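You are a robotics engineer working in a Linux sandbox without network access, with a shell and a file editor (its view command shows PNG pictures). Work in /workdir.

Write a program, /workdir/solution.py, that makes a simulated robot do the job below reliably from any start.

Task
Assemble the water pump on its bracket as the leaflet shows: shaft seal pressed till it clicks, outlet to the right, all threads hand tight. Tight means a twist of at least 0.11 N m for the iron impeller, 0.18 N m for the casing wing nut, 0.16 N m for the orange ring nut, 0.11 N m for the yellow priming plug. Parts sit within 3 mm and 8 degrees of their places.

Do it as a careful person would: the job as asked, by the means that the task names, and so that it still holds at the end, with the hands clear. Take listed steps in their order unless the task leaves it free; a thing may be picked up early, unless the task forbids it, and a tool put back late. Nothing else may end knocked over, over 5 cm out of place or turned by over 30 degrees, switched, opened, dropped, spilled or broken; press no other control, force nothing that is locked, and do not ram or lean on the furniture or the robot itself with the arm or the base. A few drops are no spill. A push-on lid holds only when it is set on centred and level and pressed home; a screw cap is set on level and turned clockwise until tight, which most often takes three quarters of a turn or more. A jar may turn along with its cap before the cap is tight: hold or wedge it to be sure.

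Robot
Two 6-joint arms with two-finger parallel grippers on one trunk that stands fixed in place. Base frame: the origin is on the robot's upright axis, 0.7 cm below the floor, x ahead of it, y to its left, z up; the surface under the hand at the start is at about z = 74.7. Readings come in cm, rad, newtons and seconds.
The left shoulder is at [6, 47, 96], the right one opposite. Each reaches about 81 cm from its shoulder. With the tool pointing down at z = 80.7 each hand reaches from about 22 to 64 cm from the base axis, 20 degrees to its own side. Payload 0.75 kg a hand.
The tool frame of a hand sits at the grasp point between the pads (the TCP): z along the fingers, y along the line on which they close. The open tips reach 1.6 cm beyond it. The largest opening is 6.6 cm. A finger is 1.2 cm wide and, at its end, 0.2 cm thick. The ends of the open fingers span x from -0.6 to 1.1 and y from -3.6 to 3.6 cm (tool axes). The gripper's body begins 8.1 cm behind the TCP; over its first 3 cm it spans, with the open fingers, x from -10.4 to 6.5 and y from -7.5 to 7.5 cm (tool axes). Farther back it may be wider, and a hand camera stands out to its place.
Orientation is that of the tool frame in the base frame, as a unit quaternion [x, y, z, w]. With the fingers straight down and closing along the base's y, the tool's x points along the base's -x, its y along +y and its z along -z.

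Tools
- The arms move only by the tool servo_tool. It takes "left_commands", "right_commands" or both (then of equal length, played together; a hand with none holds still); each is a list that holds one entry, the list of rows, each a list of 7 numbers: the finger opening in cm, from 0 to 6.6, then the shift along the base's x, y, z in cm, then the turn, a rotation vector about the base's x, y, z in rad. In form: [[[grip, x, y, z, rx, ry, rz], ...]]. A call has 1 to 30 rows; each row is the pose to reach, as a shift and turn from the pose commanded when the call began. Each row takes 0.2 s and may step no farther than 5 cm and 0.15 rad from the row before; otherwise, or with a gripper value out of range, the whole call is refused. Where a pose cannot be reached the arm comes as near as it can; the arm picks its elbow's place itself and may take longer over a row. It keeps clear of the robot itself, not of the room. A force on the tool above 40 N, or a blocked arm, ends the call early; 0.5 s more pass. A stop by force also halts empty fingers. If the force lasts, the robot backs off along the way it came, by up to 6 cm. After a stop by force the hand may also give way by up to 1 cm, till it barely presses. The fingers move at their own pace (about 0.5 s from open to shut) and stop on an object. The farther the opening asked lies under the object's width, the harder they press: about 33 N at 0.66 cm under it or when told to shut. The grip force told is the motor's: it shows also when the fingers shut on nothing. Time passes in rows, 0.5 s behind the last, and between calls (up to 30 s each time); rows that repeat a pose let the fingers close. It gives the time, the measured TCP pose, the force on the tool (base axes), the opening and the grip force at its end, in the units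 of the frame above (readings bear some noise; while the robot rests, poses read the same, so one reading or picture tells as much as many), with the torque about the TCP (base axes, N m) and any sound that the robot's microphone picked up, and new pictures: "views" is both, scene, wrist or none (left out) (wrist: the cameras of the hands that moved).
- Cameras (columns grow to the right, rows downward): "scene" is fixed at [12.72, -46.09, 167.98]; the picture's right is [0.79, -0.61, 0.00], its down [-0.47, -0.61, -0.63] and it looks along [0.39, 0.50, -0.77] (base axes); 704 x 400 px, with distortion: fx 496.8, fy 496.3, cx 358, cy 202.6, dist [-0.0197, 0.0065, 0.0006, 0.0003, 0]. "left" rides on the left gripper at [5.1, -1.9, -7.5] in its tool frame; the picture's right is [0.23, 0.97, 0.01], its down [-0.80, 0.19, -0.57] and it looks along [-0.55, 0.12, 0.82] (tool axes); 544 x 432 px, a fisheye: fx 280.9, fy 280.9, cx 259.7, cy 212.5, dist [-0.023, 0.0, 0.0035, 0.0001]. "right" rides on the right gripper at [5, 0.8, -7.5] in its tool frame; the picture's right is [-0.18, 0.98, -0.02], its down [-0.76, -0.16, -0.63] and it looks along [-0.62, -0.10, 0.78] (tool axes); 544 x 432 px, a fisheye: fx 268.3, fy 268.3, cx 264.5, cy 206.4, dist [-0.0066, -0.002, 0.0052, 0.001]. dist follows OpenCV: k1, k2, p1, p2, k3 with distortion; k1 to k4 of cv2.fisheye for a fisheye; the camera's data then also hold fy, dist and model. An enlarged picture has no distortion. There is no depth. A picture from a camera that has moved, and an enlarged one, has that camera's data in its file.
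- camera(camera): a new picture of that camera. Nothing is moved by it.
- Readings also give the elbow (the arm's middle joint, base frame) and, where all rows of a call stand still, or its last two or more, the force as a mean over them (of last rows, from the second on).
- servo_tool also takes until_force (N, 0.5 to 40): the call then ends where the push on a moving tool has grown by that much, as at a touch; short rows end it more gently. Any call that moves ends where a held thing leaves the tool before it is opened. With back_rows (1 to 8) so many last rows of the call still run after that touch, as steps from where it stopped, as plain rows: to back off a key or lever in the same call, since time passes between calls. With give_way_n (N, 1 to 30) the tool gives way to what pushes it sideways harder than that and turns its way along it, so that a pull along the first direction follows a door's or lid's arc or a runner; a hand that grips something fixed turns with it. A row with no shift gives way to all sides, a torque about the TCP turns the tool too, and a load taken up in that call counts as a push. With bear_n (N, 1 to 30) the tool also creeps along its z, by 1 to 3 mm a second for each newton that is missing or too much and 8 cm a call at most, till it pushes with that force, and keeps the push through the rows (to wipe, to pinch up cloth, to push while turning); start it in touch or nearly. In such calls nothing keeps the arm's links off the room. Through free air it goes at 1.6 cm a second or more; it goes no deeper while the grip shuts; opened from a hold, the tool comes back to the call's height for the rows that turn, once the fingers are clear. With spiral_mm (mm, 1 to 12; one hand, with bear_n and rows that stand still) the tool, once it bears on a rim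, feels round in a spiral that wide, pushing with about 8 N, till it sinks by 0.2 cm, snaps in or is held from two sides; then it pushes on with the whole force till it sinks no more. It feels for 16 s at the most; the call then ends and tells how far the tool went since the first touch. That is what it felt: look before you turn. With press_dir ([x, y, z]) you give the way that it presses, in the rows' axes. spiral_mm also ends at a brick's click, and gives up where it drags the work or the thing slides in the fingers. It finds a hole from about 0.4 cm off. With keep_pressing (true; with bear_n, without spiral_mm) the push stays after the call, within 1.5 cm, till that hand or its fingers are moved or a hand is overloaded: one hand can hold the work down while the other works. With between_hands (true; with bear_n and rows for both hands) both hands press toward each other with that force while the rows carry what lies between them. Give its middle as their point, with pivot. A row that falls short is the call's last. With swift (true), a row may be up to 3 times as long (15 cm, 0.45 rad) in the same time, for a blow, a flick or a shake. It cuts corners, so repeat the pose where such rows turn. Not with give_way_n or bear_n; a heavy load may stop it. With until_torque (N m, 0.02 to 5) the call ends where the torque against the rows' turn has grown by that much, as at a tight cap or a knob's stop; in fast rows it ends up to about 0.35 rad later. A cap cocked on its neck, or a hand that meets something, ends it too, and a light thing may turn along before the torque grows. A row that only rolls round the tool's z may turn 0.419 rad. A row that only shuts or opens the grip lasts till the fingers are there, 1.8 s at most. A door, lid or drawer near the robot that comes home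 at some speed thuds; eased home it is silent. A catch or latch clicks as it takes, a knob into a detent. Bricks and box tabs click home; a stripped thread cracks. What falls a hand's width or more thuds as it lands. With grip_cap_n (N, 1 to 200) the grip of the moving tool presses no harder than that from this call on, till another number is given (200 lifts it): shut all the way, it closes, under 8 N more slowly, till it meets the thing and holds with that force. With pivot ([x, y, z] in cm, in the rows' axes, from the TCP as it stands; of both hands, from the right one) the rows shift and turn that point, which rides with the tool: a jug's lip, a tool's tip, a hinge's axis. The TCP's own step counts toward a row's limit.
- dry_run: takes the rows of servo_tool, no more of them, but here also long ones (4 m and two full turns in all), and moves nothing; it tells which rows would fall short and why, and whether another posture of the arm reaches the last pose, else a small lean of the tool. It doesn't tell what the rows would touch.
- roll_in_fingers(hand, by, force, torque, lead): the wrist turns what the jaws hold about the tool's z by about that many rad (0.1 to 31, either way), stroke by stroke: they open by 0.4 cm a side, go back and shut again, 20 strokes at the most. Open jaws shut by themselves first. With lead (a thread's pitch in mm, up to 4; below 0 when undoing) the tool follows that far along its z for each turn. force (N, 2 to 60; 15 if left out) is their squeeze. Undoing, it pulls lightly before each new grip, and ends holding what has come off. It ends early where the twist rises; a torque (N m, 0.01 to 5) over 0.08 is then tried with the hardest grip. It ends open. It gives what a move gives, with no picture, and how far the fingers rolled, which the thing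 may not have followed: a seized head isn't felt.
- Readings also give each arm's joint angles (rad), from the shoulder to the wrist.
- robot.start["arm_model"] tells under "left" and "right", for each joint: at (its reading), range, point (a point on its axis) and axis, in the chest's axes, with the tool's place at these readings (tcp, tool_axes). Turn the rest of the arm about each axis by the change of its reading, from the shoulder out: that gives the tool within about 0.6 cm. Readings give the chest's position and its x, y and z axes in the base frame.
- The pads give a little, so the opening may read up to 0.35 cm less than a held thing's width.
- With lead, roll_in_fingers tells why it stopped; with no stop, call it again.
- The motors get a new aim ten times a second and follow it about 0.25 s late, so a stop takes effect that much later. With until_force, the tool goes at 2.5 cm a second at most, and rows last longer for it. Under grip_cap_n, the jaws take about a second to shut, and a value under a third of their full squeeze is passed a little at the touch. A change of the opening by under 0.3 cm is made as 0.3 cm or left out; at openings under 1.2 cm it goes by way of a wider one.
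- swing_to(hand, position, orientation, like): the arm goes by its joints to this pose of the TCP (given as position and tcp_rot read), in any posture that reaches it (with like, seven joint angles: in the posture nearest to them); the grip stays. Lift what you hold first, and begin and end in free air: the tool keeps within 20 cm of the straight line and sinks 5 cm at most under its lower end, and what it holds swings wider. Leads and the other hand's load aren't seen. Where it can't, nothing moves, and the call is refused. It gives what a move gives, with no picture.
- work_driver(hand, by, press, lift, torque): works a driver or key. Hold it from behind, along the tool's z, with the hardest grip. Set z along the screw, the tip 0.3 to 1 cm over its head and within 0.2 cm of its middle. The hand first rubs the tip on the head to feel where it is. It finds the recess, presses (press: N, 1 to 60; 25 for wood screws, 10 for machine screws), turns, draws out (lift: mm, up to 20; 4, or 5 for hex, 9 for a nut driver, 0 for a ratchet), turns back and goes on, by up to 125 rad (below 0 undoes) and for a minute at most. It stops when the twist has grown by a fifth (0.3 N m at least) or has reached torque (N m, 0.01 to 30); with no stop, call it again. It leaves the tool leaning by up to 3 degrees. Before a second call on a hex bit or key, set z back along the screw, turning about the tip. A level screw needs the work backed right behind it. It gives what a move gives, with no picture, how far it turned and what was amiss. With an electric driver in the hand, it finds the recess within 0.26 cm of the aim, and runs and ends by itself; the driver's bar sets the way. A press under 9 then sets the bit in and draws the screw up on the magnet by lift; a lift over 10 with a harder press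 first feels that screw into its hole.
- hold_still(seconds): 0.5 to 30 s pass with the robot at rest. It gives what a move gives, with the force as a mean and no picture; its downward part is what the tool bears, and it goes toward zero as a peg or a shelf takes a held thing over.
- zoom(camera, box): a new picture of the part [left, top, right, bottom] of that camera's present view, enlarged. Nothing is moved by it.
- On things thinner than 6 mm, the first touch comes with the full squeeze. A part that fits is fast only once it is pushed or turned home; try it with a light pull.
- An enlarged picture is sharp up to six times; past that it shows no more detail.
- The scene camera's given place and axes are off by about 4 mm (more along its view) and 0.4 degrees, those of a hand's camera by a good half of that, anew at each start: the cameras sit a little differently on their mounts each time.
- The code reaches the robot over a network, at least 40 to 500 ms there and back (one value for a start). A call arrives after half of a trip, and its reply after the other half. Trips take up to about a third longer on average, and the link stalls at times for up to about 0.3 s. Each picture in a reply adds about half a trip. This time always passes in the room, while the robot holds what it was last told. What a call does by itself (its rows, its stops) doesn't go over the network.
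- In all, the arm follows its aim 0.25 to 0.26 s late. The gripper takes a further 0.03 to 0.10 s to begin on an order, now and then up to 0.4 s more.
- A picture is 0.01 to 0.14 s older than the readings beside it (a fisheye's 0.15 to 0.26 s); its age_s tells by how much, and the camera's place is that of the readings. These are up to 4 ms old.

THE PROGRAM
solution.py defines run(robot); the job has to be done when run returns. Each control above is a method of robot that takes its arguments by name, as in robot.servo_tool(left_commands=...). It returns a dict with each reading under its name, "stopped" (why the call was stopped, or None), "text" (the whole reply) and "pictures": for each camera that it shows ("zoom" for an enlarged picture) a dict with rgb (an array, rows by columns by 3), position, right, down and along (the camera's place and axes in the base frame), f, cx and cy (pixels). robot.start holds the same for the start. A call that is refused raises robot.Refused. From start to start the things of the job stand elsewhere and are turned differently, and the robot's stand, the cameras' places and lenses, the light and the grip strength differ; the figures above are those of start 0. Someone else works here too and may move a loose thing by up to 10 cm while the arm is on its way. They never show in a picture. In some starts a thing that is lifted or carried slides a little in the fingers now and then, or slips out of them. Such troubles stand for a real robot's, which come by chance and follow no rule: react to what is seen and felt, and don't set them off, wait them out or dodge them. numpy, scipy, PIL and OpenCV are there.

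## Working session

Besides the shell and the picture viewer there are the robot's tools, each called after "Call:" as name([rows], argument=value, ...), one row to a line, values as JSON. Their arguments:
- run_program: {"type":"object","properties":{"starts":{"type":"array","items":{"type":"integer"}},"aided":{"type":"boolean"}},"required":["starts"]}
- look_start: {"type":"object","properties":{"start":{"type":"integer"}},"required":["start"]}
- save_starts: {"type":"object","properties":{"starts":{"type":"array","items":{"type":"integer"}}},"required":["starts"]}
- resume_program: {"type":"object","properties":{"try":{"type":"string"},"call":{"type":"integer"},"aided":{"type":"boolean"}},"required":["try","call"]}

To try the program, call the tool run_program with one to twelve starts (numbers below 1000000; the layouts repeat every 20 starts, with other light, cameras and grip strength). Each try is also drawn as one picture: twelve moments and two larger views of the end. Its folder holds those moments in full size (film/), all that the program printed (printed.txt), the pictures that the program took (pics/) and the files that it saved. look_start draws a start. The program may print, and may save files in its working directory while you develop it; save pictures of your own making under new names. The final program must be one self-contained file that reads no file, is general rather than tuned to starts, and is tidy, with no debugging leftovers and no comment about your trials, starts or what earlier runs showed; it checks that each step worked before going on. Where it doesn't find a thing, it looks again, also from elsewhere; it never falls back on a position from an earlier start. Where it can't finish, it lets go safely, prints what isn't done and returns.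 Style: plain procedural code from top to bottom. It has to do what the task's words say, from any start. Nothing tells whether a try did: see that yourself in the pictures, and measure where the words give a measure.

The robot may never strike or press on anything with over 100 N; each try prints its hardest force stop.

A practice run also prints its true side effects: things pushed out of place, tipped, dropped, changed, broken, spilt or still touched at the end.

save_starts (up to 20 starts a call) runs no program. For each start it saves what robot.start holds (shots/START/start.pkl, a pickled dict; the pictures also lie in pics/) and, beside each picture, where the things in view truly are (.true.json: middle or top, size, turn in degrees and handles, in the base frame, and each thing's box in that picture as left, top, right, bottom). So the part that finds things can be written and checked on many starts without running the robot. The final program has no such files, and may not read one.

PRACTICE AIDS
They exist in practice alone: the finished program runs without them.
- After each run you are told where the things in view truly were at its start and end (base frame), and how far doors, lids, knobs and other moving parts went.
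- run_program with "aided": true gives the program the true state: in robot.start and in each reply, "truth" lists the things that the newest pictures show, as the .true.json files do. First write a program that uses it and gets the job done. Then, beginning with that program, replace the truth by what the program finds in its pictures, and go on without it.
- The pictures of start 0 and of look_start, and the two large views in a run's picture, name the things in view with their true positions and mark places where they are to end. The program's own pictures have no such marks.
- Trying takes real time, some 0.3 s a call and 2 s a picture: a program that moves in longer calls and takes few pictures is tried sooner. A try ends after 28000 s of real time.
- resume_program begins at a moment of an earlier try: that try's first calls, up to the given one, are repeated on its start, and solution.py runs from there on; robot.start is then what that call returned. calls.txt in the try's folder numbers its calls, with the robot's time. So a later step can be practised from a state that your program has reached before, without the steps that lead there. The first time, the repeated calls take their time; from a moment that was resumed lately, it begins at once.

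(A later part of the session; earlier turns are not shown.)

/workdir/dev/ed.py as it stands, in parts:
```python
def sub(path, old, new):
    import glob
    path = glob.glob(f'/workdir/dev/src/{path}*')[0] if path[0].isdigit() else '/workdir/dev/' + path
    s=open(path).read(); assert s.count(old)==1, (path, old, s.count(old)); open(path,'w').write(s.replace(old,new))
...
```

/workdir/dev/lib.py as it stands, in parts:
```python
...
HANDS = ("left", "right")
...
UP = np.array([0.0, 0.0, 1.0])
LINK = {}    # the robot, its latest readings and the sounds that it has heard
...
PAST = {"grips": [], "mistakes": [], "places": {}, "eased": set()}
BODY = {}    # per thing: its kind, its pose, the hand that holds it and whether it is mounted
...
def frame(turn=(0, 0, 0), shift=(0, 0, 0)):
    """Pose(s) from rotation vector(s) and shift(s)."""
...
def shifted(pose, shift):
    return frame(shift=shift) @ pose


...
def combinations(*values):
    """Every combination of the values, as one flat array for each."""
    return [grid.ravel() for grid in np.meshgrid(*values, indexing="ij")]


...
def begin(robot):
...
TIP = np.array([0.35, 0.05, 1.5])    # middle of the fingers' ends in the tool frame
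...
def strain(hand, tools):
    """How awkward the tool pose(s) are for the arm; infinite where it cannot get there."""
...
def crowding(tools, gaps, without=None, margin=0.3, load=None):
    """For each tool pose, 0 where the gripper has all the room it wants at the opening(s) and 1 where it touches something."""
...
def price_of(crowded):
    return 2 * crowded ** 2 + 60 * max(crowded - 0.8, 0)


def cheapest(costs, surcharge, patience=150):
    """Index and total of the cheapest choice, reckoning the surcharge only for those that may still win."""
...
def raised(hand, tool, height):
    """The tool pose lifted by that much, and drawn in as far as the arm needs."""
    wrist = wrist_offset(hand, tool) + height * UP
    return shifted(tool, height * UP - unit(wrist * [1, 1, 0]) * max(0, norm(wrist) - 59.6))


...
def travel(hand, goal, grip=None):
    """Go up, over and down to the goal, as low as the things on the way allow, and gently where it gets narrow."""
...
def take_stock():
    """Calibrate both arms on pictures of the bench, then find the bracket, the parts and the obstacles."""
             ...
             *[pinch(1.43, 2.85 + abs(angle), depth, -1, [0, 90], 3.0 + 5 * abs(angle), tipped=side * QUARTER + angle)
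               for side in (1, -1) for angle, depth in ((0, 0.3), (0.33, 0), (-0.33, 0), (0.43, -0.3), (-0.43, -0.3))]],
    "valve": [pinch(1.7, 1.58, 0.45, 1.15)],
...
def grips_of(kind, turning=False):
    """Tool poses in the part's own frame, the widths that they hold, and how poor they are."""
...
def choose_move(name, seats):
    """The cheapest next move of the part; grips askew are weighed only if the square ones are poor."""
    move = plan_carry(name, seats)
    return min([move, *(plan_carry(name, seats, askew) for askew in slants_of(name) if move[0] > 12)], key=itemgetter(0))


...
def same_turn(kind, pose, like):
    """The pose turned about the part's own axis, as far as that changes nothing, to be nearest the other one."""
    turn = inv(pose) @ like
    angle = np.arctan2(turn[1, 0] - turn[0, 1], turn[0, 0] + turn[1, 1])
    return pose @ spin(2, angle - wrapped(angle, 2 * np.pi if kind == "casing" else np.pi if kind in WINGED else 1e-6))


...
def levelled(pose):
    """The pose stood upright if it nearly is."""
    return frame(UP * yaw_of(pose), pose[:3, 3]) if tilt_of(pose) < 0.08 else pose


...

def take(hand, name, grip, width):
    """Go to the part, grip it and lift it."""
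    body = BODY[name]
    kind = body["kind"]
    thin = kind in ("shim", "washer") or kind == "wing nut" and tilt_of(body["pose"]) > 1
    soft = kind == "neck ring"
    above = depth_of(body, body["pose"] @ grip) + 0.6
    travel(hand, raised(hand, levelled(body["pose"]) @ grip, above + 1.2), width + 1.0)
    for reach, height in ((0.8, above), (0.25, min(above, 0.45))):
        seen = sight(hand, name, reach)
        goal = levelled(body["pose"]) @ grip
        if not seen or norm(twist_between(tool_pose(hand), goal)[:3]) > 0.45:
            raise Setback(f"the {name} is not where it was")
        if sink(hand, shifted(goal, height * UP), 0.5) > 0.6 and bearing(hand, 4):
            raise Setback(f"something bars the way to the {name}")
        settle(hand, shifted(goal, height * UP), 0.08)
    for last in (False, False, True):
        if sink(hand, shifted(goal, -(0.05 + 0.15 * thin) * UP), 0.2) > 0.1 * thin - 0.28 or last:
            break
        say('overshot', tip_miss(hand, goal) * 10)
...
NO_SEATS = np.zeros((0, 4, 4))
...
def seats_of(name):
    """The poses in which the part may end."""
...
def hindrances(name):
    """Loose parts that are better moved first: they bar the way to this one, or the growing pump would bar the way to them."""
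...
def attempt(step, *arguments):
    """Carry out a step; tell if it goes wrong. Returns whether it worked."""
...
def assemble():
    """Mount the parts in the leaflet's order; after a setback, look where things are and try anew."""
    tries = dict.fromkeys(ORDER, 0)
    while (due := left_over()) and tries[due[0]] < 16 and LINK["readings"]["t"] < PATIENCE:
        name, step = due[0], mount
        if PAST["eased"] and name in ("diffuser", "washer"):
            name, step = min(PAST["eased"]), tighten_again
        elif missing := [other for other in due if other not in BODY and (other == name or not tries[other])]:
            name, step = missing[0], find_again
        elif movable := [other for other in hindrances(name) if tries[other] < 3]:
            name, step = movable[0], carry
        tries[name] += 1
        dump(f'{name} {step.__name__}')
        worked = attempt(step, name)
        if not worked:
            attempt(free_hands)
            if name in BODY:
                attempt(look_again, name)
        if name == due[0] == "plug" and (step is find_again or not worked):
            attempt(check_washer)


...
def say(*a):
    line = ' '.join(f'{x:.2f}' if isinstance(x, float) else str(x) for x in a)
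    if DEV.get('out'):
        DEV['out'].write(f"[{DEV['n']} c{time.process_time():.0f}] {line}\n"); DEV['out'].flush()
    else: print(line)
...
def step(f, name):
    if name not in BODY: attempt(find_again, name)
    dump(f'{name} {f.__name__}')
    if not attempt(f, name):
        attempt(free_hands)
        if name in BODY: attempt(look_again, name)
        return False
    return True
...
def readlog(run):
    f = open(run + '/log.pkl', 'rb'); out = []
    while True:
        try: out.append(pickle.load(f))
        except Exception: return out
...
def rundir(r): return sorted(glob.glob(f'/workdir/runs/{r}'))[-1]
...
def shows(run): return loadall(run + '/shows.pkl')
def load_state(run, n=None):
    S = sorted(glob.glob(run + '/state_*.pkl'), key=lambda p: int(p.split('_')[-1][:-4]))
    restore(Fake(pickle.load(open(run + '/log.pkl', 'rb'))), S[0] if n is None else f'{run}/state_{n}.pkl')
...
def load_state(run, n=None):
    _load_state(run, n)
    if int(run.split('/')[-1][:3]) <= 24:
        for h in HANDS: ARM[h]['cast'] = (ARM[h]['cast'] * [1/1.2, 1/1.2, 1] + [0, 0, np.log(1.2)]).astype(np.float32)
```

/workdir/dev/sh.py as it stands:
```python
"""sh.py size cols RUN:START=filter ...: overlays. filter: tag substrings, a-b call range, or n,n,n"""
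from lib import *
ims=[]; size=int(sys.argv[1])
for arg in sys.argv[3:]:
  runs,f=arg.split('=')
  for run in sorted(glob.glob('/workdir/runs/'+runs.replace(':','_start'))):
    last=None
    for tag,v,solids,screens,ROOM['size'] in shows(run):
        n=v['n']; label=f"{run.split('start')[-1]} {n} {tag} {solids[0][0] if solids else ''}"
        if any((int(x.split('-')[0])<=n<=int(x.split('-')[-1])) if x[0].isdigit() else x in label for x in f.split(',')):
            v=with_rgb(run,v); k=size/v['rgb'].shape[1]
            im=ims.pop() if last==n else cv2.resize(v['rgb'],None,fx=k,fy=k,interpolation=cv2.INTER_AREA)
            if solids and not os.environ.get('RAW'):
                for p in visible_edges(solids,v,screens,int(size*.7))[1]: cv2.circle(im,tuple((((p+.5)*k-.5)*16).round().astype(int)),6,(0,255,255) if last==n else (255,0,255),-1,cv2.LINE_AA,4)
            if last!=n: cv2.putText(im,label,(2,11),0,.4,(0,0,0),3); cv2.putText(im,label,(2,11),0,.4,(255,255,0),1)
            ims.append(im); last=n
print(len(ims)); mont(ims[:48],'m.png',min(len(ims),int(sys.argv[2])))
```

```bash
cd /workdir/dev && python3 - <<'E'
from ed import *
sub('40', '''               for side in (1, -1) for angle, depth in ((0, 0.3), (0.33, 0), (-0.33, 0), (0.43, -0.3), (-0.43, -0.3))]],''',
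'''               for side in (1, -1) for angle, depth in ((0, 0.3), (0.33, 0), (-0.33, 0))]],''')
sub('45', '''def take(hand, name, grip, width):''', '''def gripping_pose(hand, name, grip, width):
    """The tool pose for that grip, tilted a little about the finger tips where the hand would else be short of room."""
    turns = np.column_stack(combinations([-0.05, 0, 0.05], np.linspace(-0.12, 0.12, 7), [-0.06, 0, 0.06]))
    tools = levelled(BODY[name]["pose"]) @ grip @ frame(turns, TIP) @ frame(shift=-TIP)
    index, _ = cheapest(4 * norm(turns, axis=1) + 5 * np.isinf(strain(hand, tools)), lambda turn: price_of(
        crowding(shifted(tools[turn], np.outer([0, 0.8, 1.6], UP)), width + [0, 0.8], name).max(initial=0.5)))
    say('tilted', turns[index], crowding(shifted(tools[[31, index[0]]], 0 * UP), width + [0, 0.8], name))
    return tools[index]


def take(hand, name, grip, width):''')
sub('45', '''    travel(hand, raised(hand, levelled(body["pose"]) @ grip, above + 1.2), width + 1.0)''',
'''    travel(hand, raised(hand, gripping_pose(hand, name, grip, width), above + 1.2), width + 1.0)''')
sub('45', '''        goal = levelled(body["pose"]) @ grip
''', '''        goal = gripping_pose(hand, name, grip, width)
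''')
sub('60', '''        elif missing := [other for other in due if other not in BODY and (other == name or not tries[other])]:''',
'''        elif missing := [other for other in due if other not in BODY and (other == name or tries[other] < 1 + 5 * (other in PAST["places"]))]:''')
sub('60', 'if tries[other] < 3]', 'if tries[other] < 7]')
E
cat > e15.py <<'E'
def experiment(robot):
    begin(robot); take_stock()
    say('hind seal', hindrances('seal'))
    for k in range(8):
        for n in ('casing', 'plug'):
            if n not in BODY: attempt(find_again, n)
        h = hindrances('casing')
        say('hind', h)
        if h: step(carry, h[0])
        elif not np.allclose(choose_move('casing', seats_of('casing'))[-1], seats_of('casing')[0]): step(mount, 'casing')
        else: break
    attempt(free_hands)
    for hand in HANDS: attempt(park, hand)
E
./b e15; cat > t.py <<'E'
from lib import *
for s,n in ((397,232),(337,243),(357,235)):
    run=rundir(f'037_start{s}'); load_state(run,n); grips_of.cache_clear()
    L=readlog(run); LINK['readings']=[r for k,nm,a,r in L[1:] if k<=n and 'left_position' in r][-1]
    cost,hand,grip,width,goal=choose_move('plug',NO_SEATS); print(cost,hand,width)
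    t=time.time(); gripping_pose(hand,'plug',grip,width); print(time.time()-t)
    for tag,v,solids,screens,_ in shows(run):
        if tag=='sight' and solids[0][0]=='plug':
            BODY['plug']['pose']=same_turn('plug',solids[0][1],BODY['plug']['pose']); T=gripping_pose(hand,'plug',grip,width); print(crowding(shifted(T,np.outer(np.arange(0,7,.7),UP)),width+1,'plug'), strain(hand,T))
E
python3 t.py; cat src/38_search.py
```

```text
16.687341806856537 left 3.083265541608871
tilted [0. 0. 0.] [0.64 0.64]
0.19982218742370605
tilted [ 0.05  0.08 -0.06] [1.16 0.51]
[0.51 0.47 0.47 0.6  0.76 0.75 0.75 0.76 0.47 0.39] 4.6822703595946225
tilted [ 0.05  0.12 -0.06] [1.22 0.49]
[0.49 0.39 0.39 0.54 0.71 0.69 0.68 0.69 0.45 0.36] 4.7103945851295
22.28314224254626 left 3.0800289337801603
tilted [ 0.05  0.04 -0.06] [0.88 0.56]
0.26534461975097656
tilted [0.05 0.08 0.  ] [1.05 0.55]
[0.55 0.38 0.35 0.46 0.61 0.68 0.69 0.7  0.45 0.38] 4.861315210554204
tilted [ 0.05  0.12 -0.06] [1.22 0.52]
[0.52 0.44 0.44 0.59 0.75 0.74 0.73 0.7  0.44 0.35] 4.51016839512369
16.87366598510568 left 3.0760652115968274
tilted [0. 0. 0.] [0.67 0.67]
0.26500940322875977
tilted [ 0.05  0.08 -0.06] [1.17 0.52]
[0.52 0.52 0.52 0.66 0.82 0.81 0.8  0.75 0.45 0.38] 4.434589296041839
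tilted [ 0.05  0.12 -0.06] [1.19 0.51]
[0.53 0.48 0.48 0.62 0.77 0.76 0.75 0.73 0.45 0.37] 4.588672185865074


def measure_bracket(place, overviews):
    """Set the bracket's pose and the kit's size, and bring both arms and both cameras' colours to agree on it."""
    guesses = frame(np.outer(np.arange(-1, 1.01, 0.08), UP), place * [1, 1, 0] + (ROOM["bench"] + 3.25) * UP)
    pose, support = locate("bracket", guesses, views_of(place, 10, overviews), [0.4, 0.4, 0.4])
    if support < 0.4:
        raise Setback("the bracket is not in sight")
    BODY["bracket"] = dict(kind="bracket", pose=pose, hand=None, mounted=True)
    views = {hand: [] for hand in HANDS}
    for hand in HANDS:
        for angle in heading(hand, place) + np.array([-1.1, 0, 1.1]):
            look_at(pose[:3, 3] + 1.5 * UP, 8, [hand], np.array([-np.cos(angle), -np.sin(angle), 1.3]))
            views[hand].append(close_up(hand, pose[:3, 3] + 1.5 * UP, 8))
            overviews.append(snapshot(hand))
    for _ in range(3):
        moves, _, growths = zip(*(fit([("bracket", pose)], views[hand], [0.01, 0.01, 0.03, 0.3, 0.3, 0.3], blurs=(6, 3, 1.5, 1),
                                      growth=0.03) for hand in HANDS))
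        seen = np.array(moves) @ pose
        pose = nudged(pose, twist_between(pose, seen).mean(0))
        ROOM["size"] *= 1 + np.mean(growths)
    BODY["bracket"]["pose"] = frame(UP * yaw_of(pose), pose[:3, 3])
    for hand, own in zip(HANDS, seen):
        ARM[hand]["cast"] = colour_of("bracket", own, views[hand])
        ARM[hand]["base"] = shifted(ARM[hand]["base"], (pose - own)[:3, 3])
        say(hand, 'reg', twist_between(own, BODY["bracket"]["pose"]) * [57, 57, 57, 10, 10, 10], np.array(growths) * 100)
    for view in overviews:
        view.pop("flat", None)


def radius_of(kind):
    return norm(solid(kind)["high"] - solid(kind)["low"]) / 2.4


def usual_tilts(kind):
    return LOOKS[kind][2][:2] if kind == "plug" else [0]


def inspect(name, pose, looks=1):
    """Look closely, from up to that many sides, at what may be the part; if it is, note its pose."""
    kind, wish, tilts = kind_of(name), None, usual_tilts(kind_of(name))
    middle, radius = middle_of(kind, pose), radius_of(kind) + 1.2
    for _ in range(looks):
        guesses = [pose, *ways_to_lie(kind, tilts, middle)[:120 * (kind != "casing")]]
        view = close_up(look_at(middle, radius, wish=wish), middle, radius)
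        found, likeness = recognise(kind, guesses, [view], [0.7, 0.7, 0.25], standing(name))
        say('inspect', name, found[:3, 3] - UP * ROOM['bench'], 'tilt', np.degrees(tilt_of(found)), likeness); show('inspect', view, [(kind, found)], standing(name))
        if likeness > -0.06:
            BODY[name] = dict(kind=kind, pose=found, hand=None, mounted=False)
            return
        wish, tilts = carry_points(spin(2, 2.1), view["pose"][:3, 3] - middle), sorted({*tilts, *LOOKS[kind][2]})


def kind_of(name):
    return name.rstrip(" 123")


def places_on_pump(name, views):
    """Where on the pump the part may have come to rest: on its own guide, or where the views show its colour."""
    kind = kind_of(name)
    places = list(middle_of(kind, seats_of(name)[0]) + np.outer(np.arange(0.3, SEATS[kind].entry + 0.8, 1.1), UP))
    points = np.vstack([skin_of(*piece) for piece in assembly()]) + (0.2 + solid(kind)["high"][2] / 3) * UP
    points = points[np.min([distance_to(*piece, points) for piece in assembly()], 0) > 0.15]
    matches, sightings = np.zeros(len(points)), np.ones(len(points))
    for view in views_of(places[0], 12, views, 10):
        seen = in_picture(view, points) & in_sight(points, view["pose"][:3, 3], [*assembly(), *hands_in(view)])
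        columns, rows = project(view, points[seen]).round().astype(int).T
        matches[seen] += np.exp(-0.5 * colour_misfit(kind, tone(view, view["rgb"][rows, columns])))
        sightings += seen
    for _ in range(3):
        places.append(points[np.argmax(matches / sightings)])
        matches[norm(points - places[-1], axis=1) < radius_of(kind) + 1] = 0
    return places


def search(name, views, places, thorough):
    """Go through the places where the views may show the part until a close look bears one out."""
    kind, doubtful = kind_of(name), []
    tilts = sorted({*usual_tilts(kind), *LOOKS[kind][2] * thorough})

    def bears_out(pose, looks):
        attempt(inspect, name, pose, looks)
        if name not in BODY:
            PAST["mistakes"].append((kind, middle_of(kind, pose)))
        return name in BODY

    for place in places:
        if not (cuttings := views_of(place, radius_of(kind) + 1.5, views)):
            continue
        pose, likeness = recognise(kind, ways_to_lie(kind, tilts, place), cuttings, [1.2, 1.2, 0.7], assembly())
        middle = middle_of(kind, pose)
        likeness -= 0.05 * sum(other == kind and norm(spot - middle) < 1.5 for other, spot in PAST["mistakes"])
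        if likeness > -0.06 and not taken(name, middle, thorough):
            if likeness < 0.06:
                doubtful.append((-likeness, pose))
            elif bears_out(pose, 2):
                return True
    return any(bears_out(pose, 1 + thorough) for _, pose in sorted(doubtful, key=itemgetter(0))[:3])


def taken(name, place, thorough):
    """Whether a known thing rules out that the part has its middle at that place."""
    seat = middle_of(kind_of(name), seats_of(name)[0])
    if thorough and norm(place[:2] - seat[:2]) < 1.5 and place[2] > seat[2] - 0.4:
        return False
    return any(distance_to(other, pose, place) < 0.05 if other in ("bracket", "gasket") or thorough and radius_of(other) > 3
               else norm((place - middle_of(other, pose)) * [1, 1, 0.5]) < solid(other)["high"][0] for other, pose in standing())


def places_on_bench(name, layer_at, thorough):
    """The likeliest places for the part at which no known thing stands."""
    kind, places = kind_of(name), []
    orders = [False, True] if kind in WINGED else [True, False][:1 + thorough]
    for place in np.stack([likely_places(kind, layer_at, upright, 80) for upright in orders], 1).reshape(-1, 3):
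        if all(norm(place - other) > 0.8 for other in places) and not taken(name, place, thorough):
            places.append(place)
    return places


def search_bench(names, views, around=None):
    """Look for the parts, all over or around a point: as they mostly lie, then any way. Returns whether all are found."""
    layer_at = layers_of(views)
    for thorough, count in ((False, 70), (True, 20)):
        for name in [name for name in names if name not in BODY]:
            places = places_on_bench(name, layer_at, thorough)
            if around is not None:
                places = [place for place in places if norm(place - around) < 15][:count // 3]
            search(name, views, places[:count], thorough)
    return all(name in BODY for name in names)


def layers_of(views):
    return lru_cache(10)(lambda quarters: layer_of(views, quarters / 4))


def take_stock():
    """Calibrate both arms on pictures of the bench, then find the bracket, the parts and the obstacles."""
    park("right")
    views = survey("left") + survey("right")
    calibrate(views)
    ROOM["obstacles"] = KDTree(ROOM["spots"])
    measure_bracket(likely_places("bracket", layers_of(views), True, 1)[0], views)
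    ROOM["edges"] = raised_edges(views)
    map_obstacles()
    search_bench(sorted(ORDER, key=lambda name: list(LOOKS).index(kind_of(name))), views)
    map_obstacles()
```

Call:
run_program(starts=[337,357,377,397,417,437], aided=true)

```text
start 337: the program ran to its end; ended at 474 s after 278 calls; force stops 0; side effects: none; picture: runs/038_start337/film.png
truly, at the start (base frame, cm): brass shim middle [46.1, -17.5, 75.6], turned -93.0 degrees; cream diffuser middle [32.9, 5.2, 77.0], turned 131.0 degrees; red neck ring middle [43.0, 42.8, 74.9]; large casing gasket middle [59.4, -23.1, 76.5], turned -96.0 degrees; blue pump casing middle [61.7, 20.6, 77.9], turned 21.0 degrees; check valve middle [60.9, -40.8, 75.7], turned -3.0 degrees; grey hose tail middle [73.1, 31.3, 76.7], turned -5.0 degrees; green plug washer middle [43.6, -21.7, 75.6], turned -95.0 degrees; shaft seal middle [71.9, -40.2, 75.2], turned -166.0 degrees; iron impeller middle [58.3, 36.9, 75.9], turned 167.0 degrees; casing wing nut middle [65.0, -8.5, 75.3], turned -16.0 degrees; casing wing nut middle [36.8, -4.5, 75.3], turned 128.0 degrees; casing wing nut middle [41.1, -7.1, 75.3], turned 70.0 degrees; orange ring nut middle [47.5, 22.0, 75.6], turned 177.0 degrees; yellow priming plug middle [63.0, 0.7, 75.7], turned -115.0 degrees; yellow tee spanner middle [48.0, -42.0, 79.9], turned -6.0 degrees
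truly, at the end (base frame, cm): brass shim middle [46.1, -17.5, 75.6], turned -93.0 degrees; cream diffuser middle [32.9, 5.2, 77.0], turned 131.0 degrees; red neck ring middle [43.0, 42.8, 74.9]; large casing gasket middle [59.4, -23.1, 76.5], turned -96.0 degrees; blue pump casing middle [30.3, -12.4, 77.9], turned -29.0 degrees; check valve middle [60.9, -40.8, 75.7], turned -3.0 degrees; grey hose tail middle [73.1, 31.3, 76.7], turned -5.0 degrees; green plug washer middle [43.6, -21.7, 75.6], turned -95.0 degrees; shaft seal middle [71.9, -40.2, 75.2], turned -166.0 degrees; iron impeller middle [58.3, 36.9, 75.9], turned 167.0 degrees; casing wing nut middle [65.0, -8.5, 75.3], turned -16.0 degrees; casing wing nut middle [36.8, -4.5, 75.3], turned 128.0 degrees; casing wing nut middle [41.1, -7.1, 75.3], turned 70.0 degrees; orange ring nut middle [47.5, 22.0, 75.6], turned 177.0 degrees; yellow priming plug middle [41.3, 12.9, 75.7], turned 74.0 degrees; yellow tee spanner middle [48.0, -42.0, 79.9], turned -6.0 degrees
real 403 cpu 79 pics 74 mem 333

start 357: the program ran to its end; ended at 612 s after 321 calls; force stops 0; side effects: none; picture: runs/038_start357/film.png
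truly, at the start (base frame, cm): brass shim middle [46.1, -17.5, 75.6], turned -93.0 degrees; cream diffuser middle [32.9, 5.2, 77.0], turned 131.0 degrees; red neck ring middle [43.0, 42.8, 74.9]; large casing gasket middle [59.4, -23.1, 76.5], turned -96.0 degrees; blue pump casing middle [61.7, 20.6, 77.9], turned 21.0 degrees; check valve middle [60.9, -40.8, 75.7], turned -3.0 degrees; grey hose tail middle [73.1, 31.3, 76.7], turned -5.0 degrees; green plug washer middle [43.6, -21.7, 75.6], turned -95.0 degrees; shaft seal middle [71.9, -40.2, 75.2], turned -166.0 degrees; iron impeller middle [58.3, 36.9, 75.9], turned 167.0 degrees; casing wing nut middle [65.0, -8.5, 75.3], turned -16.0 degrees; casing wing nut middle [36.8, -4.5, 75.3], turned 128.0 degrees; casing wing nut middle [41.1, -7.1, 75.3], turned 70.0 degrees; orange ring nut middle [47.5, 22.0, 75.6], turned 177.0 degrees; yellow priming plug middle [63.0, 0.7, 75.7], turned -115.0 degrees; yellow tee spanner middle [48.0, -42.0, 79.9], turned -6.0 degrees
truly, at the end (base frame, cm): brass shim middle [46.1, -17.5, 75.6], turned -93.0 degrees; cream diffuser middle [36.6, 10.2, 77.0], turned 131.0 degrees; red neck ring middle [43.0, 42.8, 74.9]; large casing gasket middle [59.4, -23.1, 76.5], turned -96.0 degrees; blue pump casing middle [30.4, -12.5, 77.9], turned -29.0 degrees; check valve middle [60.9, -40.8, 75.7], turned -3.0 degrees; grey hose tail middle [73.1, 31.3, 76.7], turned -5.0 degrees; green plug washer middle [43.6, -21.7, 75.6], turned -95.0 degrees; shaft seal middle [71.9, -40.2, 75.2], turned -166.0 degrees; iron impeller middle [58.3, 36.9, 75.9], turned 167.0 degrees; casing wing nut middle [65.0, -8.5, 75.3], turned -16.0 degrees; casing wing nut middle [36.8,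 -4.5, 75.3], turned 128.0 degrees; casing wing nut middle [41.1, -7.1, 75.3], turned 70.0 degrees; orange ring nut middle [47.5, 22.0, 75.6], turned 177.0 degrees; yellow priming plug middle [44.0, 11.7, 75.6], turned -53.0 degrees; yellow tee spanner middle [48.0, -42.0, 79.9], turned -6.0 degrees
Setback at 526 s: the plug is not seen in the fingers
real 494 cpu 83 pics 81 mem 314

start 377: the program ran to its end; ended at 537 s after 297 calls; force stops 0; side effects: none; picture: runs/038_start377/film.png
truly, at the start (base frame, cm): brass shim middle [46.1, -17.5, 75.6], turned -93.0 degrees; cream diffuser middle [32.9, 5.2, 77.0], turned 131.0 degrees; red neck ring middle [43.0, 42.8, 74.9]; large casing gasket middle [59.4, -23.1, 76.5], turned -96.0 degrees; blue pump casing middle [61.7, 20.6, 77.9], turned 21.0 degrees; check valve middle [60.9, -40.8, 75.7], turned -3.0 degrees; grey hose tail middle [73.1, 31.3, 76.7], turned -5.0 degrees; green plug washer middle [43.6, -21.7, 75.6], turned -95.0 degrees; shaft seal middle [71.9, -40.2, 75.2], turned -166.0 degrees; iron impeller middle [58.3, 36.9, 75.9], turned 167.0 degrees; casing wing nut middle [65.0, -8.5, 75.3], turned -16.0 degrees; casing wing nut middle [36.8, -4.5, 75.3], turned 128.0 degrees; casing wing nut middle [41.1, -7.1, 75.3], turned 70.0 degrees; orange ring nut middle [47.5, 22.0, 75.6], turned 177.0 degrees; yellow priming plug middle [63.0, 0.7, 75.7], turned -115.0 degrees
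truly, at the end (base frame, cm): brass shim middle [46.1, -17.5, 75.6], turned -93.0 degrees; cream diffuser middle [32.9, 5.2, 77.0], turned 131.0 degrees; red neck ring middle [43.0, 42.8, 74.9]; large casing gasket middle [59.4, -23.1, 76.5], turned -96.0 degrees; blue pump casing middle [30.4, -12.4, 77.9], turned -27.0 degrees; check valve middle [60.9, -40.8, 75.7], turned -3.0 degrees; grey hose tail middle [73.1, 31.3, 76.7], turned -5.0 degrees; green plug washer middle [43.6, -21.7, 75.6], turned -95.0 degrees; shaft seal middle [71.9, -40.2, 75.2], turned -166.0 degrees; iron impeller middle [58.3, 36.9, 75.9], turned 167.0 degrees; casing wing nut middle [65.0, -8.5, 75.3], turned -16.0 degrees; casing wing nut middle [36.8, -4.5, 75.3], turned 128.0 degrees; casing wing nut middle [41.1, -7.1, 75.3], turned 70.0 degrees; orange ring nut middle [47.5, 22.0, 75.6], turned 177.0 degrees; yellow priming plug middle [67.0, -1.3, 75.5], turned -73.0 degrees; yellow tee spanner middle [48.0, -42.0, 79.9], turned -6.0 degrees
Setback at 454 s: the fingers have missed the plug
real 462 cpu 110 pics 80 mem 316

start 397: the program ran to its end; ended at 527 s after 290 calls; force stops 0; side effects: none; picture: runs/038_start397/film.png
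truly, at the start (base frame, cm): brass shim middle [46.1, -17.5, 75.6], turned -93.0 degrees; cream diffuser middle [32.9, 5.2, 77.0], turned 131.0 degrees; red neck ring middle [43.0, 42.8, 74.9]; large casing gasket middle [59.4, -23.1, 76.5], turned -96.0 degrees; blue pump casing middle [61.7, 20.6, 77.9], turned 21.0 degrees; check valve middle [60.9, -40.8, 75.7], turned -3.0 degrees; grey hose tail middle [73.1, 31.3, 76.7], turned -5.0 degrees; green plug washer middle [43.6, -21.7, 75.6], turned -95.0 degrees; shaft seal middle [71.9, -40.2, 75.2], turned -166.0 degrees; iron impeller middle [58.3, 36.9, 75.9], turned 167.0 degrees; casing wing nut middle [65.0, -8.5, 75.3], turned -16.0 degrees; casing wing nut middle [36.8, -4.5, 75.3], turned 128.0 degrees; casing wing nut middle [41.1, -7.1, 75.3], turned 70.0 degrees; orange ring nut middle [47.5, 22.0, 75.6], turned 177.0 degrees; yellow priming plug middle [63.0, 0.7, 75.7], turned -115.0 degrees; yellow tee spanner middle [48.0, -42.0, 79.9], turned -6.0 degrees
truly, at the end (base frame, cm): brass shim middle [46.1, -17.5, 75.6], turned -93.0 degrees; cream diffuser middle [32.9, 5.2, 77.0], turned 131.0 degrees; red neck ring middle [43.0, 42.8, 74.9]; large casing gasket middle [59.4, -23.1, 76.5], turned -96.0 degrees; blue pump casing middle [30.4, -12.5, 77.9], turned -29.0 degrees; check valve middle [60.9, -40.8, 75.7], turned -3.0 degrees; grey hose tail middle [73.1, 31.3, 76.7], turned -5.0 degrees; green plug washer middle [43.6, -21.7, 75.6], turned -95.0 degrees; shaft seal middle [71.9, -40.2, 75.2], turned -166.0 degrees; iron impeller middle [58.3, 36.9, 75.9], turned 167.0 degrees; casing wing nut middle [65.0, -8.5, 75.3], turned -16.0 degrees; casing wing nut middle [36.8, -4.5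, 75.3], turned 128.0 degrees; casing wing nut middle [41.1, -7.1, 75.3], turned 70.0 degrees; orange ring nut middle [47.5, 22.0, 75.6], turned 177.0 degrees; yellow priming plug middle [68.5, -1.8, 75.5], turned 159.0 degrees; yellow tee spanner middle [48.0, -42.0, 79.9], turned -6.0 degrees
Setback at 454 s: the fingers have missed the plug
real 455 cpu 86 pics 80 mem 327

start 417: the program ran to its end; ended at 653 s after 316 calls; force stops 0; side effects: none; picture: runs/038_start417/film.png
truly, at the start (base frame, cm): brass shim middle [46.1, -17.5, 75.6], turned -93.0 degrees; cream diffuser middle [32.9, 5.2, 77.0], turned 131.0 degrees; red neck ring middle [43.0, 42.8, 74.9]; large casing gasket middle [59.4, -23.1, 76.5], turned -96.0 degrees; blue pump casing middle [61.7, 20.6, 77.9], turned 21.0 degrees; check valve middle [60.9, -40.7, 75.7], turned -3.0 degrees; grey hose tail middle [73.1, 31.3, 76.7], turned -5.0 degrees; green plug washer middle [43.6, -21.7, 75.6], turned -95.0 degrees; shaft seal middle [71.9, -40.2, 75.2], turned -166.0 degrees; iron impeller middle [58.3, 36.9, 75.9], turned 167.0 degrees; casing wing nut middle [65.0, -8.5, 75.3], turned -16.0 degrees; casing wing nut middle [36.8, -4.5, 75.3], turned 128.0 degrees; casing wing nut middle [41.1, -7.1, 75.3], turned 70.0 degrees; orange ring nut middle [47.5, 22.1, 75.6], turned 177.0 degrees; yellow priming plug middle [63.0, 0.7, 75.7], turned -115.0 degrees; yellow tee spanner middle [48.0, -42.0, 79.9], turned -6.0 degrees
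truly, at the end (base frame, cm): brass shim middle [46.1, -17.5, 75.6], turned -93.0 degrees; cream diffuser middle [32.9, 5.2, 77.0], turned 131.0 degrees; red neck ring middle [43.0, 42.8, 74.9]; large casing gasket middle [59.4, -23.1, 76.5], turned -96.0 degrees; blue pump casing middle [30.4, -12.5, 77.9], turned -29.0 degrees; check valve middle [60.9, -40.7, 75.7], turned -3.0 degrees; grey hose tail middle [73.1, 31.3, 76.7], turned -5.0 degrees; green plug washer middle [43.6, -21.7, 75.6], turned -95.0 degrees; shaft seal middle [71.9, -40.2, 75.2], turned -166.0 degrees; iron impeller middle [58.3, 36.9, 75.9], turned 167.0 degrees; casing wing nut middle [65.0, -8.5, 75.3], turned -16.0 degrees; casing wing nut middle [36.8, -4.5, 75.3], turned 128.0 degrees; casing wing nut middle [41.1, -7.1, 75.3], turned 70.0 degrees; orange ring nut middle [47.5, 22.1, 75.6], turned 177.0 degrees; yellow priming plug middle [67.3, -0.5, 75.5], turned -48.0 degrees; yellow tee spanner middle [48.0, -42.0, 79.9], turned -6.0 degrees
Setback at 510 s: the fingers have missed the plug
real 590 cpu 112 pics 84 mem 321

start 437: the program ran to its end; ended at 580 s after 313 calls; force stops 0; side effects: none; picture: runs/038_start437/film.png
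truly, at the start (base frame, cm): brass shim middle [46.1, -17.5, 75.6], turned -93.0 degrees; cream diffuser middle [32.9, 5.2, 77.0], turned 131.0 degrees; red neck ring middle [43.0, 42.8, 74.9]; large casing gasket middle [59.4, -23.1, 76.5], turned -96.0 degrees; blue pump casing middle [61.7, 20.6, 77.9], turned 21.0 degrees; check valve middle [60.9, -40.7, 75.7], turned -3.0 degrees; grey hose tail middle [73.1, 31.3, 76.7], turned -5.0 degrees; green plug washer middle [43.6, -21.7, 75.6], turned -95.0 degrees; shaft seal middle [71.9, -40.2, 75.2], turned -166.0 degrees; iron impeller middle [58.3, 36.9, 75.9], turned 167.0 degrees; casing wing nut middle [65.0, -8.5, 75.3], turned -16.0 degrees; casing wing nut middle [36.8, -4.5, 75.3], turned 128.0 degrees; casing wing nut middle [41.1, -7.1, 75.3], turned 70.0 degrees; orange ring nut middle [47.5, 22.1, 75.6], turned 177.0 degrees; yellow priming plug middle [63.0, 0.7, 75.7], turned -115.0 degrees; yellow tee spanner middle [48.0, -42.0, 79.9], turned -6.0 degrees
truly, at the end (base frame, cm): brass shim middle [46.1, -17.5, 75.6], turned -93.0 degrees; cream diffuser middle [32.9, 5.2, 77.0], turned 131.0 degrees; red neck ring middle [43.0, 42.8, 74.9]; large casing gasket middle [59.4, -23.1, 76.5], turned -96.0 degrees; blue pump casing middle [30.4, -12.5, 77.9], turned -28.0 degrees; check valve middle [60.9, -40.7, 75.7], turned -3.0 degrees; grey hose tail middle [73.1, 31.3, 76.7], turned -5.0 degrees; green plug washer middle [43.6, -21.7, 75.6], turned -95.0 degrees; shaft seal middle [71.9, -40.2, 75.2], turned -166.0 degrees; iron impeller middle [58.3, 36.9, 75.9], turned 167.0 degrees; casing wing nut middle [65.0, -8.5, 75.3], turned -16.0 degrees; casing wing nut middle [36.8, -4.5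, 75.3], turned 128.0 degrees; casing wing nut middle [41.1, -7.1, 75.3], turned 70.0 degrees; orange ring nut middle [47.5, 22.1, 75.6], turned 177.0 degrees; yellow priming plug middle [67.1, -0.6, 75.5], turned -44.0 degrees; yellow tee spanner middle [48.0, -42.0, 79.9], turned -6.0 degrees
Setback at 467 s: the fingers have missed the plug
real 567 cpu 117 pics 82 mem 319
```

```bash
cd /workdir/dev && for s in 337 357 377 397 417 437; do echo == $s; sed -n '/STATE plug/,$p' ../runs/038_start$s/out.txt | grep -v 'plan casing' | head -14 | cut -c1-150; done; python3 sh.py 300 6 '038:*=sight plug,watch plug'
```

```text
== 337
[227 c72] STATE plug carry
[227 c75] tilted [0.05 0.04 0.  ] [0.89 0.64]
[237 c75] narrow [0 1 2 3 4 5 6] [-0.76  0.16  1.12]
[238 c75] sight plug [-3.05 -6.09  1.8  -0.54 -0.3   1.35] 0.16
[238 c76] tilted [ 0.05  0.12 -0.06] [1.35 0.76]
[249 c76] sight plug [ 0.08 -2.09  0.15 -0.38  0.61 -0.53] 0.15
[249 c76] tilted [ 0.05  0.12 -0.06] [1.38 1.04]
[261 c76] at grip [-1.23 -1.03 -3.61] 10.00
[262 c76] gap 0.26 3.08 27.10
[264 c77] watch [-7.1 25.8 -9.  -9.3  0.9 -7. ] -0.12 -0.15
[272 c77] inspect plug [41.97 12.73  1.58] tilt 60.51 -0.10
[275 c78] inspect plug [42.42 12.37  0.48] tilt 63.52 0.13
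[275 c79] hind []
== 357
[238 c74] STATE plug carry
[238 c76] tilted [0.   0.08 0.  ] [1.05 0.76]
[248 c76] narrow [0 1 2 3 4 5 6] [-0.87 -0.25 -0.24]
[249 c76] sight plug [-1.91 -3.84  1.31 -1.58 -0.14  1.74] 0.19
[249 c76] tilted [ 0.05  0.12 -0.06] [1.37 0.86]
[256 c76] sight plug [-0.34 -2.37  0.33 -0.86  0.5   0.05] 0.16
[256 c77] tilted [-0.05  0.12  0.  ] [1.48 1.1 ]
[273 c77] !! stopped in row 1 (left hand): the arm was blocked (hand on something outside); the commanded pose is now the measured one
[273 c77] at grip [-5.57 -8.42 -3.69] -0.80
[274 c77] gap 0.26 3.08 33.00
[276 c77] watch [ -6.6  29.2 -16.5  -4.9  -4.   -5.7] -0.26 -0.12
[276 c77] SETBACK the plug is not seen in the fingers 
[293 c78] inspect plug [44.08 10.64  0.59] tilt 66.51 -0.22
[296 c78] inspect plug [44.02 10.34  1.45] tilt 124.34 -0.20
== 377
[238 c84] STATE plug carry
[238 c86] tilted [ 0.    0.08 -0.06] [1.11 0.74]
[247 c86] narrow [0 1 2 3 4 5 6] [-0.2  -1.76 -0.24]
[248 c86] sight plug [-1.36 -2.87  1.8  -0.77 -0.05  0.96] 0.19
[248 c86] tilted [ 0.05  0.12 -0.06] [1.34 0.75]
[252 c87] sight plug [ 0.23 -1.48  0.87 -0.12  0.64 -0.39] 0.19
[252 c87] tilted [ 0.05  0.12 -0.06] [1.34 0.95]
[261 c87] at grip [-0.03  0.78 -2.83] 8.10
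[262 c87] gap 0.00 3.09 20.40
[262 c87] SETBACK the fingers have missed the plug 
[267 c87] inspect plug [64.63  0.9   0.41] tilt 56.74 -0.37
[271 c88] inspect plug [64.56  0.66  2.  ] tilt 130.84 -0.29
[294 c99] inspect plug [55.17 -4.46  1.38] tilt 65.51 0.07
[294 c109] hind []
== 397
[228 c75] STATE plug carry
[228 c77] tilted [0. 0. 0.] [0.63 0.63]
[237 c77] narrow [0 1 2 3 4 5 6] [ 1.09 -1.13 -0.29]
[238 c77] sight plug [-1.07 -3.99  1.77 -1.11  0.05  0.77] 0.21
[238 c77] tilted [ 0.05  0.08 -0.06] [1.16 0.54]
[247 c77] sight plug [-0.38 -0.95 -0.17 -0.6   0.41  0.08] 0.19
[247 c77] tilted [ 0.05  0.12 -0.06] [1.2  0.44]
[254 c77] at grip [ 0.39  0.86 -1.92] 8.50
[255 c77] gap 0.00 3.09 21.20
[255 c77] SETBACK the fingers have missed the plug 
[260 c78] inspect plug [62.19  0.66  0.28] tilt 60.29 -0.34
[264 c78] inspect plug [64.41  1.29  0.87] tilt 65.39 -0.29
[287 c84] inspect plug [68.19 -3.41  1.55] tilt 120.89 0.22
[287 c85] hind []
== 417
[237 c74] STATE plug carry
[237 c76] tilted [0.   0.08 0.  ] [1.12 0.69]
[246 c76] narrow [0 1 2 3 4 5 6] [-0.2  -0.07  0.2 ]
[247 c76] sight plug [-1.45 -4.2   1.62 -0.52  0.    0.73] 0.22
[247 c76] tilted [ 0.05  0.12 -0.06] [1.35 0.82]
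[251 c76] sight plug [-0.28 -1.37 -0.15 -0.17  0.15  0.13] 0.18
[251 c77] tilted [ 0.05  0.12 -0.06] [1.37 0.98]
[264 c77] at grip [-0.85 -0.97 -1.83] 8.70
[265 c77] gap 0.00 3.08 23.50
[265 c77] SETBACK the fingers have missed the plug 
[270 c77] inspect plug [62.42  0.14  0.35] tilt 55.26 -0.34
[274 c77] narrow [0 1] [ 0.29 -0.48  0.47]
[276 c78] inspect plug [64.65 -0.57  1.85] tilt 127.07 -0.28
[300 c99] inspect plug [52.09  3.43  0.42] tilt 64.06 -0.38
== 437
[238 c79] STATE plug carry
[238 c81] tilted [0.05 0.08 0.  ] [1.03 0.65]
[247 c81] narrow [0 1 2 3 4 5 6] [-0.64 -0.34  1.2 ]
[248 c81] sight plug [-1.15 -3.85  0.1  -0.29  0.75 -0.97] 0.20
[248 c82] tilted [ 0.05  0.12 -0.06] [1.28 0.65]
[259 c82] sight plug [-0.63 -1.64  0.24 -0.08  0.15  0.35] 0.19
[259 c82] tilted [ 0.05  0.12 -0.06] [1.34 0.85]
[268 c82] at grip [-0.59  0.89 -2.03] 8.50
[269 c82] gap 0.00 3.08 23.40
[269 c82] SETBACK the fingers have missed the plug 
[274 c82] inspect plug [62.51 -0.15  0.28] tilt 56.91 -0.37
[278 c82] narrow [0 1] [-0.65  0.3  -0.26]
[280 c83] inspect plug [64.64 -0.51  1.91] tilt 127.22 -0.33
[304 c102] inspect plug [50.69  1.6   0.22] tilt 56.14 -0.21
14
```

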